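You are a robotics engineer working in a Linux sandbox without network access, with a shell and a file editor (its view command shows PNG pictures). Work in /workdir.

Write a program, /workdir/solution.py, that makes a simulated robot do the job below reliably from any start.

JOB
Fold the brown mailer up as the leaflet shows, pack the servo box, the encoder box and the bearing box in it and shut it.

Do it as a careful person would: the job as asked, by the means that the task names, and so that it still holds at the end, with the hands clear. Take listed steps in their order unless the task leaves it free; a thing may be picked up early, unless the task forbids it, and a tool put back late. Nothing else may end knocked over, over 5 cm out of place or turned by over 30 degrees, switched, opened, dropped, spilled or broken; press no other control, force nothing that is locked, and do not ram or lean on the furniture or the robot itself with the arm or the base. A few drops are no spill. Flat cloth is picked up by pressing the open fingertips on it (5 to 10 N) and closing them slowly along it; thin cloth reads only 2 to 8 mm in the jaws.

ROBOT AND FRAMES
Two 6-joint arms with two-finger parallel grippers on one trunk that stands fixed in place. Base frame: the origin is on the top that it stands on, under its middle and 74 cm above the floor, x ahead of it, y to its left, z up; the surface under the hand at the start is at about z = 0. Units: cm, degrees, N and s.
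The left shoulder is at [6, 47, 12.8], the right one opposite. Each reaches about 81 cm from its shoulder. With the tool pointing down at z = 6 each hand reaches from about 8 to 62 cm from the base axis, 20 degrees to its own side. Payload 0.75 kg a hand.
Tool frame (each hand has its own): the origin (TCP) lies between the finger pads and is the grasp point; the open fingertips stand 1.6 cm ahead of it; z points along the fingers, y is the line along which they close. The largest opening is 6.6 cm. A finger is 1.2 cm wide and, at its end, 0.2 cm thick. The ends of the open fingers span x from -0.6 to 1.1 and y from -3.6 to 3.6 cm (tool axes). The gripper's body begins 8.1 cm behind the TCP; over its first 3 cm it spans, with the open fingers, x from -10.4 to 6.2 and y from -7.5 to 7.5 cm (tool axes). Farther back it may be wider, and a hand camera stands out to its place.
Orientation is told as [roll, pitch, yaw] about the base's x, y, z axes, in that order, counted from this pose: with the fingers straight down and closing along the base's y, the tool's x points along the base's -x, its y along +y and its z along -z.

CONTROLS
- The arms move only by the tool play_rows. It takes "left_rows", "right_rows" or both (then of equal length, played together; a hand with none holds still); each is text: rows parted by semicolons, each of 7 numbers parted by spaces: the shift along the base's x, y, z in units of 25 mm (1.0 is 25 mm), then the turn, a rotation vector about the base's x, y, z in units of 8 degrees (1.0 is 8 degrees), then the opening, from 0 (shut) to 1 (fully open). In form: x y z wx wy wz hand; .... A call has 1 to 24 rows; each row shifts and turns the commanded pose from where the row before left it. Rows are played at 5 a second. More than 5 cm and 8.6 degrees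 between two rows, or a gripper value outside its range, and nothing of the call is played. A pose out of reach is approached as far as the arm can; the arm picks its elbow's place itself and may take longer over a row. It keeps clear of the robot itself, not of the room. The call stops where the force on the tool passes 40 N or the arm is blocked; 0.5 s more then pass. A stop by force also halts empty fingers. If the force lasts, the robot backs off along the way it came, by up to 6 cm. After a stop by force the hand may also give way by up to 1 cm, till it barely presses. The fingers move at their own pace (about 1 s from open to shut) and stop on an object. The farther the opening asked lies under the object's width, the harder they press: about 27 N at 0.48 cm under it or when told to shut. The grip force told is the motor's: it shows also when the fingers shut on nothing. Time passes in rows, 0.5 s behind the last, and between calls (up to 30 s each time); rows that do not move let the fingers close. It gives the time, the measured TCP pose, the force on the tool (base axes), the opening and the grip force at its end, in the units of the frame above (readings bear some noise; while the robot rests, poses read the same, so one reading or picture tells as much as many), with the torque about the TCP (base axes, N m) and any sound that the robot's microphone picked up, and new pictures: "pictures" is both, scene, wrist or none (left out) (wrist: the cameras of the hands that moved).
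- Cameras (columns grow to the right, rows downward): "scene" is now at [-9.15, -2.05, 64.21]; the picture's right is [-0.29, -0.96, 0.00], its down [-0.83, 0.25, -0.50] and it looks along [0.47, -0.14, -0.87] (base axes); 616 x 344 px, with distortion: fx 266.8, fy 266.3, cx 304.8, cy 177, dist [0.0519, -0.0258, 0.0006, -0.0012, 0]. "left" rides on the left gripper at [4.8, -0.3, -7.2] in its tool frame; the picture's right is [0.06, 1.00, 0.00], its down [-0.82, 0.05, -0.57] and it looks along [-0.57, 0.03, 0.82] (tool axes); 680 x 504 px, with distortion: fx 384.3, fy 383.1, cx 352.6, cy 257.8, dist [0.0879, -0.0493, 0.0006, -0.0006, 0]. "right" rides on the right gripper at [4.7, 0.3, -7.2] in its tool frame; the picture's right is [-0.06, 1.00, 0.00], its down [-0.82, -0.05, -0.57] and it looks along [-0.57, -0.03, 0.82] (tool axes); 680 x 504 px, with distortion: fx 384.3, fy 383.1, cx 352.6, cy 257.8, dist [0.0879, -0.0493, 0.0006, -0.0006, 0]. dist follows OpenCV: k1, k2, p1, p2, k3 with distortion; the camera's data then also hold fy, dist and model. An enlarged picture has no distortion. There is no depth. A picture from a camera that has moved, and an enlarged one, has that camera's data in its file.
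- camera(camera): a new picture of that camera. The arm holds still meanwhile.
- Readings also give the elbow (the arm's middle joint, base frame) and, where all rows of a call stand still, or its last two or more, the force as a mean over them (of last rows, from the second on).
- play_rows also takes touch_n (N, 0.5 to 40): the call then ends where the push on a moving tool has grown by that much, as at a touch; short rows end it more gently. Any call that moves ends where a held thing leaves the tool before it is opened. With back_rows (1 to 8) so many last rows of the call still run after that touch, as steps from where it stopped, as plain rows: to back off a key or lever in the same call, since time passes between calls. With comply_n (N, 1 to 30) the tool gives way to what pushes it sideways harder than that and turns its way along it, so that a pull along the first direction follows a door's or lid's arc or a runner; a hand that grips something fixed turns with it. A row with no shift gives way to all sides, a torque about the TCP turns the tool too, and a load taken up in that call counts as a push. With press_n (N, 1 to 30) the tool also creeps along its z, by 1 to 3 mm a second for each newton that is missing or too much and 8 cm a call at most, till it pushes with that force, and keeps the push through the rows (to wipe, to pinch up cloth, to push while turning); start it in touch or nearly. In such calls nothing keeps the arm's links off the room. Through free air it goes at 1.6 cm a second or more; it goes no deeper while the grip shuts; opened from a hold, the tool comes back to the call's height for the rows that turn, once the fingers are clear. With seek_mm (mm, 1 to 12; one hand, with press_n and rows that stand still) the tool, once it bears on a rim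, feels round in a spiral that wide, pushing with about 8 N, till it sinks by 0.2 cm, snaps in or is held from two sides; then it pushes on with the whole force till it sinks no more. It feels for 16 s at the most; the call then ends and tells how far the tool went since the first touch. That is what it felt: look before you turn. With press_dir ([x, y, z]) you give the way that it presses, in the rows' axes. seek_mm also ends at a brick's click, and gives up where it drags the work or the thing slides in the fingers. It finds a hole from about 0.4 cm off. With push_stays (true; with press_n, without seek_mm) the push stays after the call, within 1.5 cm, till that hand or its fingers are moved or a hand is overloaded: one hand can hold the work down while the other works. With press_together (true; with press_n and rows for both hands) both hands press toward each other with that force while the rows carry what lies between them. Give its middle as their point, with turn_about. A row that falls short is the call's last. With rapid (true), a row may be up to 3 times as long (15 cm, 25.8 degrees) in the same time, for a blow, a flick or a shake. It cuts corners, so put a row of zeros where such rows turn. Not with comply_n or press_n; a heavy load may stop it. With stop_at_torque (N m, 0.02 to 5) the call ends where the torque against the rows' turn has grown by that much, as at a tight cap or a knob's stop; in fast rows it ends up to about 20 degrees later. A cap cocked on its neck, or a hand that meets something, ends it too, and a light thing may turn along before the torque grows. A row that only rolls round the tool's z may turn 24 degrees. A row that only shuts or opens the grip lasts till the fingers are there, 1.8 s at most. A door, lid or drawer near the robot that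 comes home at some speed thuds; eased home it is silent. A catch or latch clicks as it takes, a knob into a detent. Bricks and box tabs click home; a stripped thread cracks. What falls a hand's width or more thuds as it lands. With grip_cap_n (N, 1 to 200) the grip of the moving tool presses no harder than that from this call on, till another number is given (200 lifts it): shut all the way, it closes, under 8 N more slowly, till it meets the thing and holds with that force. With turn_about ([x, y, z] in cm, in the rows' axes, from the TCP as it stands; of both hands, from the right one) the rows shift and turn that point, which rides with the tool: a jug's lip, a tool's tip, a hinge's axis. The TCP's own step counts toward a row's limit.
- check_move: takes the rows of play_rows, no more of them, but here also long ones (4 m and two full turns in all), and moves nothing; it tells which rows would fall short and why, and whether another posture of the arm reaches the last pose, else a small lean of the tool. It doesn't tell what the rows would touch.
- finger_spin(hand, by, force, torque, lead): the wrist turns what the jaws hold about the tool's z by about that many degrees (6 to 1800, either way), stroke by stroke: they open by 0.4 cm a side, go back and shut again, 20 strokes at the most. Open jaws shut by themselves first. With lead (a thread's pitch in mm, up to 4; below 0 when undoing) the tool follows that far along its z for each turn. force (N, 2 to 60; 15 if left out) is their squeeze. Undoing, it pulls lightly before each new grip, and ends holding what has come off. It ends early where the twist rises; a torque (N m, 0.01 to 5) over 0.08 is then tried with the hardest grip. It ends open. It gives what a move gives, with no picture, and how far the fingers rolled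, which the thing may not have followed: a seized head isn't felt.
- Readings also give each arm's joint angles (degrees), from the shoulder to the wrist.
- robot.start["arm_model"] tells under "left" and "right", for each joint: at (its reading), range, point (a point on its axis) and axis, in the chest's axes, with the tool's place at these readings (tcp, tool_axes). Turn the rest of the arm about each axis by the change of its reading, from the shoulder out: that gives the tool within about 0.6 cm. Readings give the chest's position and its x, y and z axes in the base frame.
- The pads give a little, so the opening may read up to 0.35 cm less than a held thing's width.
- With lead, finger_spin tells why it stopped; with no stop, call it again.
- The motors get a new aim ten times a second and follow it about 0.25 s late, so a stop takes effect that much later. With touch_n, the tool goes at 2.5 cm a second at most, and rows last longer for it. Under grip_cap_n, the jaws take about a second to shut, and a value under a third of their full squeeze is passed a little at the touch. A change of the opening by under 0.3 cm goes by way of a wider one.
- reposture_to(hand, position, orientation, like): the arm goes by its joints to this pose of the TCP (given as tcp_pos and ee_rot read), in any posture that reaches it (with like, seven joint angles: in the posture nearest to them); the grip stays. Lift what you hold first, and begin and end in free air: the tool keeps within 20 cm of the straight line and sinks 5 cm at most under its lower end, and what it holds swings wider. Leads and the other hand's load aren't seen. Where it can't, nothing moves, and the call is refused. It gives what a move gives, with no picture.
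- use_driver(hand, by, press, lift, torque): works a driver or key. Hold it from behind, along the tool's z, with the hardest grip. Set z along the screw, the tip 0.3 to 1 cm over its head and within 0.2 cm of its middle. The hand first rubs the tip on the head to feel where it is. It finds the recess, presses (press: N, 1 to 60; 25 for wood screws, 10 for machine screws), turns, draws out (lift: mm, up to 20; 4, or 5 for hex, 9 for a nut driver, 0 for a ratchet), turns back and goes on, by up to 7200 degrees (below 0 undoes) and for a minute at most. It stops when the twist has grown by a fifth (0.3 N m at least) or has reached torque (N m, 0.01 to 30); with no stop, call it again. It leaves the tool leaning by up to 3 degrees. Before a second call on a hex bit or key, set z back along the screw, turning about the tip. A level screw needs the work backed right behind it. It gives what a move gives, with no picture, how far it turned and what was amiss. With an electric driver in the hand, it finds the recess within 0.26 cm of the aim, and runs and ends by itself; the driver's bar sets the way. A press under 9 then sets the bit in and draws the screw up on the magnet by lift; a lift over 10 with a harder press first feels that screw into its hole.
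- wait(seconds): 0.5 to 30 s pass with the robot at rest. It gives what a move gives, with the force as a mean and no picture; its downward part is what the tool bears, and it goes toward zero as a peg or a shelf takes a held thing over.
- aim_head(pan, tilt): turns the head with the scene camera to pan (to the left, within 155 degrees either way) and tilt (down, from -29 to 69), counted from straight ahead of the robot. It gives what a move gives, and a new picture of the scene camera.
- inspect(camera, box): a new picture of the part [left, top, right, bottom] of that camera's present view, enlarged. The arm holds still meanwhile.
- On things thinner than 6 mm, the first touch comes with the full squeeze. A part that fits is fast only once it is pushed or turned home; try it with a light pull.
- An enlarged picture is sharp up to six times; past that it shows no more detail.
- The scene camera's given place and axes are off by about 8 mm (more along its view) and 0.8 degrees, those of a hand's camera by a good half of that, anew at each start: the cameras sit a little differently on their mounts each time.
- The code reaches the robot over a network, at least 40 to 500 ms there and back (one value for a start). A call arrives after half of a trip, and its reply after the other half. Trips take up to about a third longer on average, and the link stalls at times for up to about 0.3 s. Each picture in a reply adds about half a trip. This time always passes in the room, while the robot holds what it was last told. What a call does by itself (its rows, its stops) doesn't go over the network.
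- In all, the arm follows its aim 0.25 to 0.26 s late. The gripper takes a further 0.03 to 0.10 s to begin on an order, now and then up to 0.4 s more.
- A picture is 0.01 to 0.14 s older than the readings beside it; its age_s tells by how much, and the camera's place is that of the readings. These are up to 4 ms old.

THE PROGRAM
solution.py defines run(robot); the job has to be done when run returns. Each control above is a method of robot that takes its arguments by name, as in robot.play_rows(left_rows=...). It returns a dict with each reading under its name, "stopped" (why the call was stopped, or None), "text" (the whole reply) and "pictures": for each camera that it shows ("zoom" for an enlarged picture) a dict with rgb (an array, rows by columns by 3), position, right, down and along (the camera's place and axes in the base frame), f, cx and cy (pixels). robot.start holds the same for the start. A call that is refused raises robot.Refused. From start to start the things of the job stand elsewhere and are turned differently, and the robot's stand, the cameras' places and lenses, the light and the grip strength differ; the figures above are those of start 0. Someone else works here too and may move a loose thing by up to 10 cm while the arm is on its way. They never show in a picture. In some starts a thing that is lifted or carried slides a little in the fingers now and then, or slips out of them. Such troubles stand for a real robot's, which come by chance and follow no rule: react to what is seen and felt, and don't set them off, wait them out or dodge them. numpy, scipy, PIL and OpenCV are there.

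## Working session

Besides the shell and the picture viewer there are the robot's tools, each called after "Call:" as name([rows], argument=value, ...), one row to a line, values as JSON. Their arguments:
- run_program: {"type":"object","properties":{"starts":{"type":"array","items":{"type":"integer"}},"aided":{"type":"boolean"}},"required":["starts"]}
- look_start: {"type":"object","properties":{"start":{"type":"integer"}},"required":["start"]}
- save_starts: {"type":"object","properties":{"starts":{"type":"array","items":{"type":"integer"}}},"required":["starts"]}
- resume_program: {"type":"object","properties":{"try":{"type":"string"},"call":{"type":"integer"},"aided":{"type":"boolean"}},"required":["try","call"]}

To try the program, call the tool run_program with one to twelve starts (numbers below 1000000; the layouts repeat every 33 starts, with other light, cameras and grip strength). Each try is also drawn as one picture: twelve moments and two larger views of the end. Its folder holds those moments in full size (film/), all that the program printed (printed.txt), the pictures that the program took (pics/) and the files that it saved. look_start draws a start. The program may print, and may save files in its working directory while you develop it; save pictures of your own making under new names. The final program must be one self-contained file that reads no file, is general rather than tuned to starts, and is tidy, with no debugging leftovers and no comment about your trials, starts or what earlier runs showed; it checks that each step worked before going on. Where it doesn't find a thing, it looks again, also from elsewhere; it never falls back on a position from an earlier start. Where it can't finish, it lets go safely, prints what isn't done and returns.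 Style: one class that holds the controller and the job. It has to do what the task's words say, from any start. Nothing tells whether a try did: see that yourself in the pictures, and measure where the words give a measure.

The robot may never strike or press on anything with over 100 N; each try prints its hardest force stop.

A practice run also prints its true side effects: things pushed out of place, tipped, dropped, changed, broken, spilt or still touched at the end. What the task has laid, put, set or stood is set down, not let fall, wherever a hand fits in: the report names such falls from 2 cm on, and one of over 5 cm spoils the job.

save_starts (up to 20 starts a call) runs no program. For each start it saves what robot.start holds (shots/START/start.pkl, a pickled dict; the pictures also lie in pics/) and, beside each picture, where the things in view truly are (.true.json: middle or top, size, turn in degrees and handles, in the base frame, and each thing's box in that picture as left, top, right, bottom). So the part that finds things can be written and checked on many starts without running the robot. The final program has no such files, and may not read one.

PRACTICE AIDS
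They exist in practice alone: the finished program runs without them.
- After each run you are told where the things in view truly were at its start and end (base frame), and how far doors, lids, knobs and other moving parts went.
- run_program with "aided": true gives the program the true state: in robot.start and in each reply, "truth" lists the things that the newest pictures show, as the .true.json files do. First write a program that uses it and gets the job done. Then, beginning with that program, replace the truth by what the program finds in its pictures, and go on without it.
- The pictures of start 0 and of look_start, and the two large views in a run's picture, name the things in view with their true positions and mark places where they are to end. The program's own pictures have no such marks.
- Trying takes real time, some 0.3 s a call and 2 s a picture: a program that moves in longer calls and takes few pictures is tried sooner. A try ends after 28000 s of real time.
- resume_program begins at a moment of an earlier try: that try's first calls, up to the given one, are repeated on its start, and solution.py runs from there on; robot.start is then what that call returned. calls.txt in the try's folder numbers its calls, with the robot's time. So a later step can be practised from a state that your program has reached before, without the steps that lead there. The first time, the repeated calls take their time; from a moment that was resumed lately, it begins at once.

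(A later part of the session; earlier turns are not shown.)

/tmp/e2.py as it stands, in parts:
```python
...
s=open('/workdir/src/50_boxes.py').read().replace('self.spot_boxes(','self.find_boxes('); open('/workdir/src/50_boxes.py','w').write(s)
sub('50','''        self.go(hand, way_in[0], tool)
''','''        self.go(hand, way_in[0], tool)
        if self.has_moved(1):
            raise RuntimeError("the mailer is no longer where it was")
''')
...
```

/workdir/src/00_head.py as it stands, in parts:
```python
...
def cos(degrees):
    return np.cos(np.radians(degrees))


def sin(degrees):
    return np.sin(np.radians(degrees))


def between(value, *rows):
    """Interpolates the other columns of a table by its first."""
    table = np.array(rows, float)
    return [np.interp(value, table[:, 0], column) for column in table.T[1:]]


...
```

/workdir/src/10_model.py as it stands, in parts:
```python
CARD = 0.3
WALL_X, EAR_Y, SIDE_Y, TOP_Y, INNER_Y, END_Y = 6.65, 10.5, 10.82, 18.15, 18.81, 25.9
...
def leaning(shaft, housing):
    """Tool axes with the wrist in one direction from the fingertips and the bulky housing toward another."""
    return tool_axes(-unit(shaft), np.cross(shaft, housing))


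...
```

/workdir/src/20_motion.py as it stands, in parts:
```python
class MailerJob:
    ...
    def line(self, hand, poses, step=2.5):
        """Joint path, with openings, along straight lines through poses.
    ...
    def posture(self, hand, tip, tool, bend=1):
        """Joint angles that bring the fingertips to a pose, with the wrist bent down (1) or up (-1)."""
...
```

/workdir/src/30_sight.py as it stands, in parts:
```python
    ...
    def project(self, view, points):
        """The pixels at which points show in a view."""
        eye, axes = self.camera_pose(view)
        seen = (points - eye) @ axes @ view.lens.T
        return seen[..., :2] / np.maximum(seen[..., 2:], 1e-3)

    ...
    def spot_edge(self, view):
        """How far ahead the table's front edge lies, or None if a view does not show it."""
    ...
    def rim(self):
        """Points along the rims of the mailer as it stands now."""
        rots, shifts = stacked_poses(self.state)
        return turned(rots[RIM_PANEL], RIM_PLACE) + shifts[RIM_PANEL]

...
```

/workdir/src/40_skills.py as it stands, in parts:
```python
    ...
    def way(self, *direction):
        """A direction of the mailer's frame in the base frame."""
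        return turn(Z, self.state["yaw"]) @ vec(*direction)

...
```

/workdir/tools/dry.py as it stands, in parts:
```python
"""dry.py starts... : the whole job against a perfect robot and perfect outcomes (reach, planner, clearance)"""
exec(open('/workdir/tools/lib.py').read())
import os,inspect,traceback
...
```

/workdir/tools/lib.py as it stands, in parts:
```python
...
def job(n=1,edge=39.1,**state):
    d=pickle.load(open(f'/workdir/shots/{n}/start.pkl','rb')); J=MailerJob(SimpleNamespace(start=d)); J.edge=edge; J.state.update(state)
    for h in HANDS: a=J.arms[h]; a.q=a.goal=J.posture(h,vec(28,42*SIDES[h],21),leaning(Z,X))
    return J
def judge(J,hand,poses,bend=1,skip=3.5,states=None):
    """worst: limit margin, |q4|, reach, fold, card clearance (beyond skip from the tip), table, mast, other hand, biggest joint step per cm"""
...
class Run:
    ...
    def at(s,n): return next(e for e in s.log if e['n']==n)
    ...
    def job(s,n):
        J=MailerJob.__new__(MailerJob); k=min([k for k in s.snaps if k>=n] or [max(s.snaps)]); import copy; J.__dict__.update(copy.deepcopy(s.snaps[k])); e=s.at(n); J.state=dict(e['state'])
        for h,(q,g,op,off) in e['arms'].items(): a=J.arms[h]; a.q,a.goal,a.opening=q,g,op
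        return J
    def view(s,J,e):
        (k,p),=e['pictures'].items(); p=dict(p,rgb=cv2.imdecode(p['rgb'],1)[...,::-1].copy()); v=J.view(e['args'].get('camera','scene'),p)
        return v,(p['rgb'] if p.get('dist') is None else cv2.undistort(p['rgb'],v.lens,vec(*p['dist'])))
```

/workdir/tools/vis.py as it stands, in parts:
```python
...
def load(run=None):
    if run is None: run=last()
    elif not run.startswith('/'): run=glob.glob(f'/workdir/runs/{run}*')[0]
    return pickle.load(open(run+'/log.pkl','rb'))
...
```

View /workdir/view/s.png

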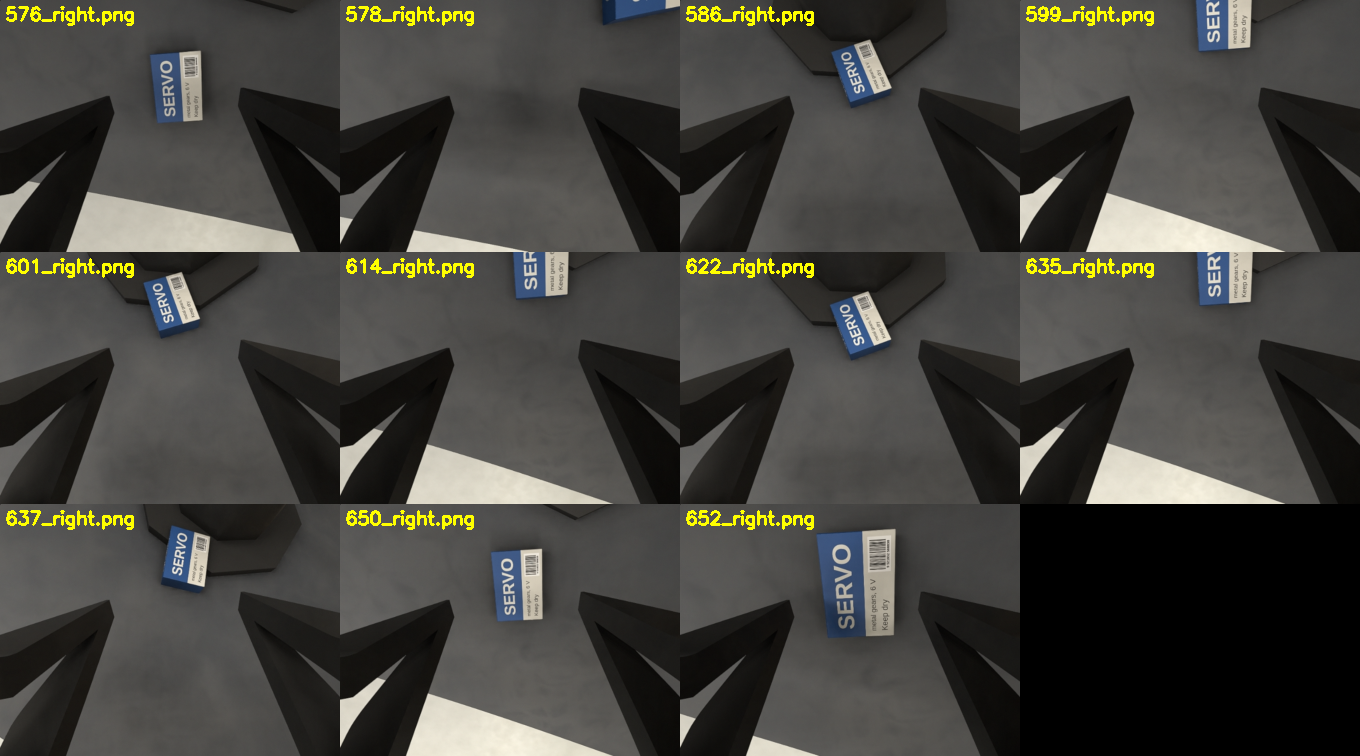

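```bash
cd /workdir && cat > /tmp/tops.py <<'EOF'
exec(open('/workdir/tools/lib.py').read())
def top(J,v,cell=.4):
    ys,xs=np.meshgrid(np.arange(85,-85,-cell),np.arange(50,-25,-cell)); P=np.stack([xs,ys,0*xs],-1); px=J.project(v,P).astype(np.float32)
    return cv2.remap(v.rgb,px[...,0],px[...,1],cv2.INTER_LINEAR)
ims=[]
for n in range(20,30):
    J=job(n); d=f'/workdir/runs/076_start{n}/pics/'; f=sorted(glob.glob(d+'*_scene.png'),key=lambda f:int(f.split('/')[-1].split('_')[0]))[1]
    p=json.load(open(f[:-4]+'.json')); p['rgb']=cv2.imread(f)[...,::-1].copy(); v=J.view('scene',p); e=J.spot_edge(v); print(n,e,f[-16:])
    im=np.ascontiguousarray(top(J,v)[...,::-1]); im=cv2.convertScaleAbs(im,alpha=1.5)
    for y in (-70,-60,-50,50,60,70): cv2.line(im,(int((85-y)/.4),0),(int((85-y)/.4),188),(0,255,255),1)
    cv2.putText(im,str(n),(200,20),0,.6,(0,0,255),2); ims.append(im)
ims+=[ims[0]*0]*2
cv2.imwrite('/workdir/view/s.png',np.vstack([np.hstack(ims[i:i+3]) for i in range(0,12,3)]))
EOF
python3 /tmp/tops.py
```

```text
20 28.9 cs/001_scene.png
21 35.2 cs/001_scene.png
22 39.3 cs/001_scene.png
23 38.5 cs/001_scene.png
24 39.6 cs/001_scene.png
25 39.5 cs/001_scene.png
26 38.7 cs/001_scene.png
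27 37.6 cs/001_scene.png
28 39.0 cs/001_scene.png
29 40.6 cs/001_scene.png
```

View /workdir/view/s.png

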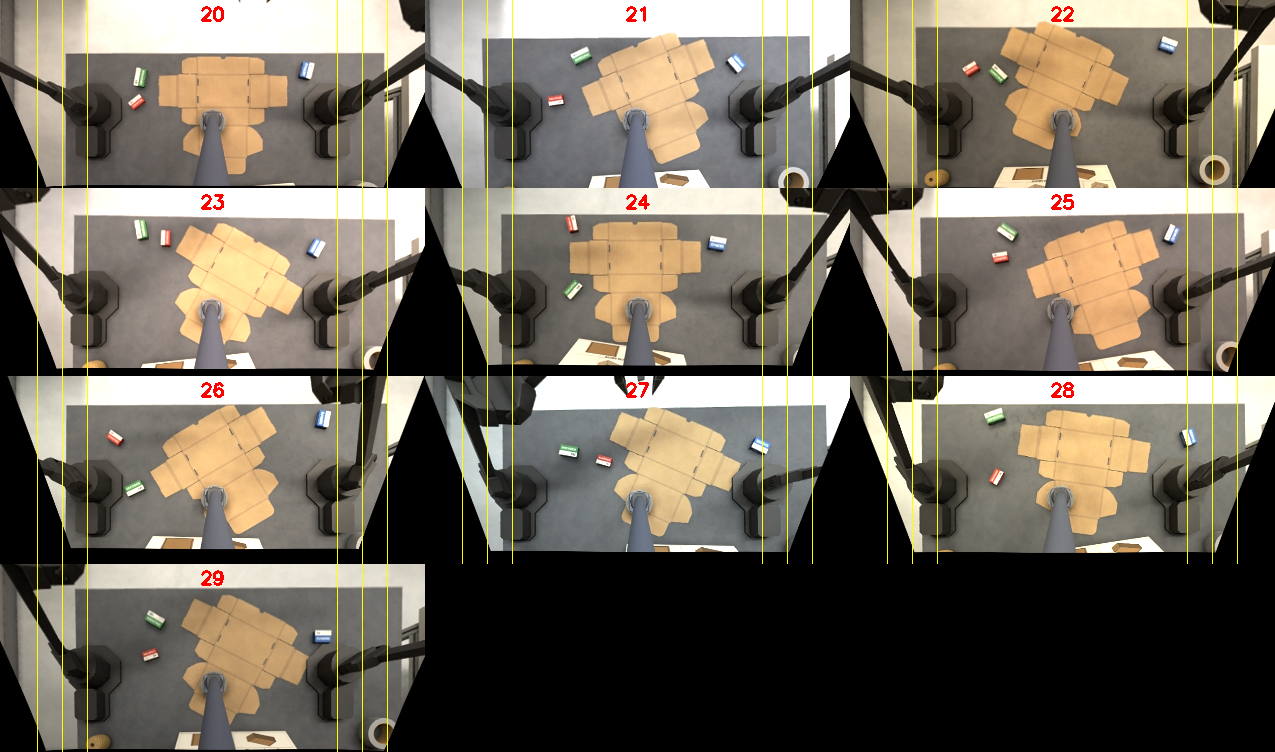

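```bash
cd /workdir && cat > /tmp/scan.py <<'EOF'
exec(open('/workdir/tools/lib.py').read())
def poses(J,u):
    def scoop(y,z):
        sh=cos(u)*J.way(0,cos(31),sin(31))+sin(u)*J.way(1,0,0); tool=leaning(sh,J.way(-1,0,0))
        return J.at(-11.6,y,z)+3.3*tool[:,1]*np.sign(tool[2,1]),tool,6.6
    def fork(angle):
        inward,upward=between(angle,(14,31,-u),(30,23,-u*.6),(45,13,4),(60,2,8),(75,-3,12),(90,-5,14),(110,-15,16),(125,-24,14))
        up,inside=J.way(-cos(angle),0,sin(angle)),J.way(sin(angle),0,cos(angle))
        tool=leaning(cos(upward)*(J.way(0,cos(inward),0)+sin(inward)*inside)+sin(upward)*up,up)
        gap=.15+max(0,2*np.tan(np.radians(inward-5))); lower=J.at(-WALL_X,8.5,CARD/2)+5.9*up-gap*inside
        return lower+3.3*tool[:,1]*np.sign(tool[:,1]@inside),tool,6.6
    A=list(range(14,121,5))
    return [scoop(21,12),scoop(19.5,3),scoop(18,.7),scoop(15,.7),scoop(12.5,.7)]+[fork(a) for a in A],[{}]*5+[dict(back=a) for a in A]
for edge,y,yaw,u in [(39,-17,0,0),(34,-20.3,0,0),(29.4,-20.3,0,0),(29.4,-22.5,0,20),(29.4,-23,-5,12),(29.4,-23,-8,10),(29.4,-24,-8,10),(29.4,-23,-10,0),(29.4,-23,-12,0),(29.4,-23,-15,0),(29.4,-24,-15,0),(29.4,-22,-12,8)]:
  for dx in (0,) if yaw==0 else (0,1.5):
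    x=edge-4.5-dx; J=job(4,edge,x=x,y=y,yaw=yaw)
    pin=(J.at(0,4,.6),leaning(J.way(0.55,-0.45,0.7),J.way(1,0.5,0)),0); a=J.arms['right']; a.q=a.goal=J.posture('right',*pin[:2]); a.opening=0
    P,S=poses(J,u); j=judge(J,'left',P,-1,states=S); m=b=99
    for back in range(0,121,5):
        J.state['back']=back; r=J.rim(); hi=r[r[:,2]>2.5]
        if len(hi): m=min(m,np.hypot(hi[:,0],hi[:,1]).min())
        b=min(b,np.hypot(r[:,0]-6,r[:,1]+47).min())
    J.state['back']=0
    print((edge,round(x,1),y,yaw,u),'hand-mast %.1f card-mast %.1f card-base %.1f ear behind edge %.1f press beyond %.1f pin behind %.1f | q4 %.0f lim %.0f fold %.0f reach %.0f'%(j['mast'],m,b,edge-J.at(-11.6,16.75,0)[0],J.at(9,2,0)[0]-edge,edge-J.at(0,4,0)[0],j['q4'],j['lim'],j['fold'],j['reach']))
EOF
python3 /tmp/scan.py
```

```text
(39, 34.5, -17, 0, 0) hand-mast 11.9 card-mast 8.4 card-base 14.7 ear behind edge 16.1 press beyond 4.5 pin behind 4.5 | q4 26 lim 34 fold 126 reach 43
(34, 29.5, -20.3, 0, 0) hand-mast 6.2 card-mast 7.1 card-base 10.6 ear behind edge 16.1 press beyond 4.5 pin behind 4.5 | q4 19 lim 34 fold 124 reach 44
(29.4, 24.9, -20.3, 0, 0) hand-mast 1.7 card-mast 4.4 card-base 10.6 ear behind edge 16.1 press beyond 4.5 pin behind 4.5 | q4 12 lim 36 fold 127 reach 43
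(29.4, 24.9, -22.5, 0, 20) hand-mast 6.5 card-mast 6.5 card-base 8.4 ear behind edge 16.1 press beyond 4.5 pin behind 4.5 | q4 25 lim 26 fold 115 reach 48
(29.4, 24.9, -23, -5, 12) hand-mast 6.5 card-mast 5.7 card-base 9.5 ear behind edge 14.6 press beyond 4.6 pin behind 4.2 | q4 26 lim 29 fold 116 reach 48
(29.4, 23.4, -23, -5, 12) hand-mast 5.1 card-mast 5.1 card-base 9.1 ear behind edge 16.1 press beyond 3.1 pin behind 5.7 | q4 26 lim 30 fold 117 reach 47
(29.4, 24.9, -23, -8, 10) hand-mast 7.5 card-mast 5.2 card-base 9.3 ear behind edge 13.7 press beyond 4.7 pin behind 3.9 | q4 28 lim 29 fold 116 reach 48
(29.4, 23.4, -23, -8, 10) hand-mast 6.0 card-mast 4.5 card-base 7.8 ear behind edge 15.2 press beyond 3.2 pin behind 5.4 | q4 28 lim 30 fold 117 reach 47
(29.4, 24.9, -24, -8, 10) hand-mast 7.3 card-mast 6.1 card-base 9.3 ear behind edge 13.7 press beyond 4.7 pin behind 3.9 | q4 27 lim 28 fold 113 reach 48
(29.4, 23.4, -24, -8, 10) hand-mast 5.8 card-mast 5.3 card-base 7.9 ear behind edge 15.2 press beyond 3.2 pin behind 5.4 | q4 26 lim 28 fold 115 reach 48
(29.4, 24.9, -23, -10, 0) hand-mast 5.8 card-mast 5.2 card-base 8.5 ear behind edge 13.0 press beyond 4.7 pin behind 3.8 | q4 26 lim 31 fold 120 reach 46
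(29.4, 23.4, -23, -10, 0) hand-mast 4.4 card-mast 4.1 card-base 7.0 ear behind edge 14.5 press beyond 3.2 pin behind 5.3 | q4 25 lim 32 fold 121 reach 45
(29.4, 24.9, -23, -12, 0) hand-mast 6.8 card-mast 5.3 card-base 7.6 ear behind edge 12.4 press beyond 4.7 pin behind 3.7 | q4 28 lim 31 fold 119 reach 46
(29.4, 23.4, -23, -12, 0) hand-mast 5.4 card-mast 4.1 card-base 6.1 ear behind edge 13.9 press beyond 3.2 pin behind 5.2 | q4 27 lim 32 fold 120 reach 45
(29.4, 24.9, -23, -15, 0) hand-mast 8.3 card-mast 5.7 card-base 6.5 ear behind edge 11.4 press beyond 4.7 pin behind 3.5 | q4 32 lim 30 fold 117 reach 46
(29.4, 23.4, -23, -15, 0) hand-mast 6.8 card-mast 4.4 card-base 5.0 ear behind edge 12.9 press beyond 3.2 pin behind 5.0 | q4 30 lim 31 fold 119 reach 46
(29.4, 24.9, -24, -15, 0) hand-mast 8.1 card-mast 6.2 card-base 6.4 ear behind edge 11.4 press beyond 4.7 pin behind 3.5 | q4 31 lim 28 fold 115 reach 47
(29.4, 23.4, -24, -15, 0) hand-mast 6.6 card-mast 5.0 card-base 4.9 ear behind edge 12.9 press beyond 3.2 pin behind 5.0 | q4 30 lim 29 fold 117 reach 47
(29.4, 24.9, -22, -12, 8) hand-mast 9.2 card-mast 4.8 card-base 7.7 ear behind edge 12.4 press beyond 4.7 pin behind 3.7 | q4 32 lim 30 fold 116 reach 47
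(29.4, 23.4, -22, -12, 8) hand-mast 7.7 card-mast 3.5 card-base 6.3 ear behind edge 13.9 press beyond 3.2 pin behind 5.2 | q4 31 lim 30 fold 118 reach 46
```

```bash
cd /workdir && cmp solution.py old/solution_076.py && wc -l src/* && cat src/10_model*
```

```text
  132 src/00_head.py
  100 src/10_model.py
   92 src/15_vision.py
  284 src/20_motion.py
  345 src/30_sight.py
  590 src/40_skills.py
  203 src/50_boxes.py
    5 src/90_run.py
 1751 total
CARD = 0.3
WALL_X, EAR_Y, SIDE_Y, TOP_Y, INNER_Y, END_Y = 6.65, 10.5, 10.82, 18.15, 18.81, 25.9
FRONT_X, LID_X, TUCK_X, WING_Y = 13.9, -14.0, -26.85, 9.67
SIDES = {"left": 1, "right": -1}
WALLS = ("back", "front")
PACKING_PLACE = (24, -3, 0)
PARKING_PLACES = [(28, 52), (28, 42.5), (20, 56), (28, -52), (20, -56)]
BOXES = {"servo box": SimpleNamespace(colour="blue", length=6.2, width=4.4, height=1.7, slot=-5.2, lean=-7),
         "encoder box": SimpleNamespace(colour="green", length=7.0, width=4.0, height=1.6, slot=0.3, lean=-5),
         "bearing box": SimpleNamespace(colour="red", length=5.6, width=3.4, height=1.6, slot=5.5, lean=7)}


def blank_panels():
    """The panels of the flat blank: parent, a point of the crease, the way out from it, and outline."""
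    def mirrored(half):
        return half + [(x, -y) for x, y in half[::-1]]

    def across(half):
        return half + [(-x, y) for x, y in half[::-1]]

    notch = [(FRONT_X - 1.05 * cos(a), 1.05 * sin(a)) for a in (15, 50, 90)]
    panels = {
        "floor": (None, (0, 0), (1, 0), mirrored([(WALL_X, SIDE_Y), (-WALL_X, SIDE_Y)])),
        "front": ("floor", (WALL_X, 0), (1, 0), mirrored(notch + [(FRONT_X, EAR_Y), (WALL_X, EAR_Y)])),
        "back": ("floor", (-WALL_X, 0), (-1, 0), mirrored([(-WALL_X, EAR_Y), (LID_X, EAR_Y)])),
        "lid": ("back", (LID_X, 0), (-1, 0), mirrored([(LID_X, WING_Y), (TUCK_X, WING_Y)])),
        "tuck": ("lid", (TUCK_X, 0), (-1, 0),
                 mirrored([(TUCK_X, 9.25), (-31.6, 9.25), (-32.6, 8.98), (-33.33, 8.25), (-33.6, 7.25)]))}
    ear = [(13.72, EAR_Y), (13.55, 14.25), (12.15, 16.75), (7.35, 16.75), (6.95, 16.35), (6.95, EAR_Y)]
    wing = [(-14.2, WING_Y), (-14.4, 11.2), (-15.3, 12.6), (-17.0, 14.2), (-19.9, 16.1), (-24.2, 16.1), (-26.3, WING_Y)]
    tabs = [(6.35, INNER_Y), (6.1, END_Y), (4.75, END_Y), (4.6, 26.15), (2.4, 26.15), (2.25, END_Y)]
    for side, sign in SIDES.items():
        for name, parent, crease, outline in (
                ("front ear", "front", EAR_Y, ear), ("back ear", "back", EAR_Y, [(-x, y) for x, y in ear]),
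                ("wing", "lid", WING_Y, wing), ("outer", "floor", SIDE_Y, across([(6.8, SIDE_Y), (6.8, TOP_Y)])),
                ("top", f"{side} outer", TOP_Y, across([(6.35, TOP_Y), (6.35, INNER_Y)])),
                ("inner", f"{side} top", INNER_Y, across(tabs))):
            panels[f"{side} {name}"] = (parent, (0, sign * crease), (0, sign), [(x, sign * y) for x, y in outline])
    return {name: SimpleNamespace(parent=parent, crease=vec(*crease, 0), axis=np.cross(vec(*way, 0), Z),
                                  outline=np.array(outline, float))
            for name, (parent, crease, way, outline) in panels.items()}


PANELS = blank_panels()


def panel_pose(state, name):
    """Rotation and shift that take a panel's middle plane from the flat blank to where it is.

    A state holds the floor's place under "x", "y" and "yaw", and each crease's angle under its panel's name.
    """
    return panel_poses(state)[name]


def panel_poses(state):
    poses = {"floor": (turn(Z, state["yaw"]), vec(state["x"], state["y"], CARD / 2))}
    for name, panel in PANELS.items():
        if panel.parent:
            rot, shift = poses[panel.parent]
            folded = rot @ turn(panel.axis, state[name])
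            poses[name] = folded, shift + (rot - folded) @ panel.crease
    return poses


def stacked_poses(state):
    return tuple(np.array(part) for part in zip(*panel_poses(state).values()))


def on_panel(state, name, x, y, inside=0.0):
    """Base-frame place of a point of the flat blank, a given distance to the inside of its panel."""
    rot, shift = panel_pose(state, name)
    return shift + rot @ vec(x, y, inside)


def leaning(shaft, housing):
    """Tool axes with the wrist in one direction from the fingertips and the bulky housing toward another."""
    return tool_axes(-unit(shaft), np.cross(shaft, housing))


def hand_spheres():
    """Spheres that cover a hand: place in tool axes from the fingertips, radius, and share of the opening."""
    spheres = [(4.7, 0, -10.2, 1.5, 0), (-9.5, 0, -12.6, 2.3, 0), (-9.7, 0, -14.8, 2.4, 0), (-6, 0, -14, 2.2, 0)]
    spheres += [(-0.5, 0, -back, 3.6, 0) for back in (14, 17.5, 21.5)]
    for x in (-1, 1):
        spheres += [(1.3 * x, y, -11, 1.6, 0) for y in np.linspace(-6.3, 6.3, 6)]
        spheres += [(x * (0.4 + 0.12 * back), y * (0.1 + 0.2 * back), -back, 0.2 + 0.12 * back, y / 2)
                    for y in (-1, 1) for back in (0.2, 1.2, 2.4, 3.8, 5.4, 7.2, 9)]
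    return np.array(spheres)


HAND = hand_spheres()
LOAD = np.array([(x, y, -0.3, 1.4, 0) for x in (0, -2.4, 2.4) for y in (-1.1, 1.1)])


def arm_spheres(arm, q, opening):
    """Centres and radii of spheres that cover an arm from its fingertips up to its elbow."""
    tcp, tool, points, _ = forward(arm, q + arm.offsets)
    spheres = np.vstack([HAND, LOAD]) if arm.loaded else HAND
    centres = tcp + (spheres[:, :3] + np.outer(spheres[:, 4], opening * Y) + TIP * Z) @ tool.T
    return np.vstack([centres, np.linspace(points[4], points[2], 7)[1:]]), np.r_[spheres[:, 3], [3.5] * 6]
```

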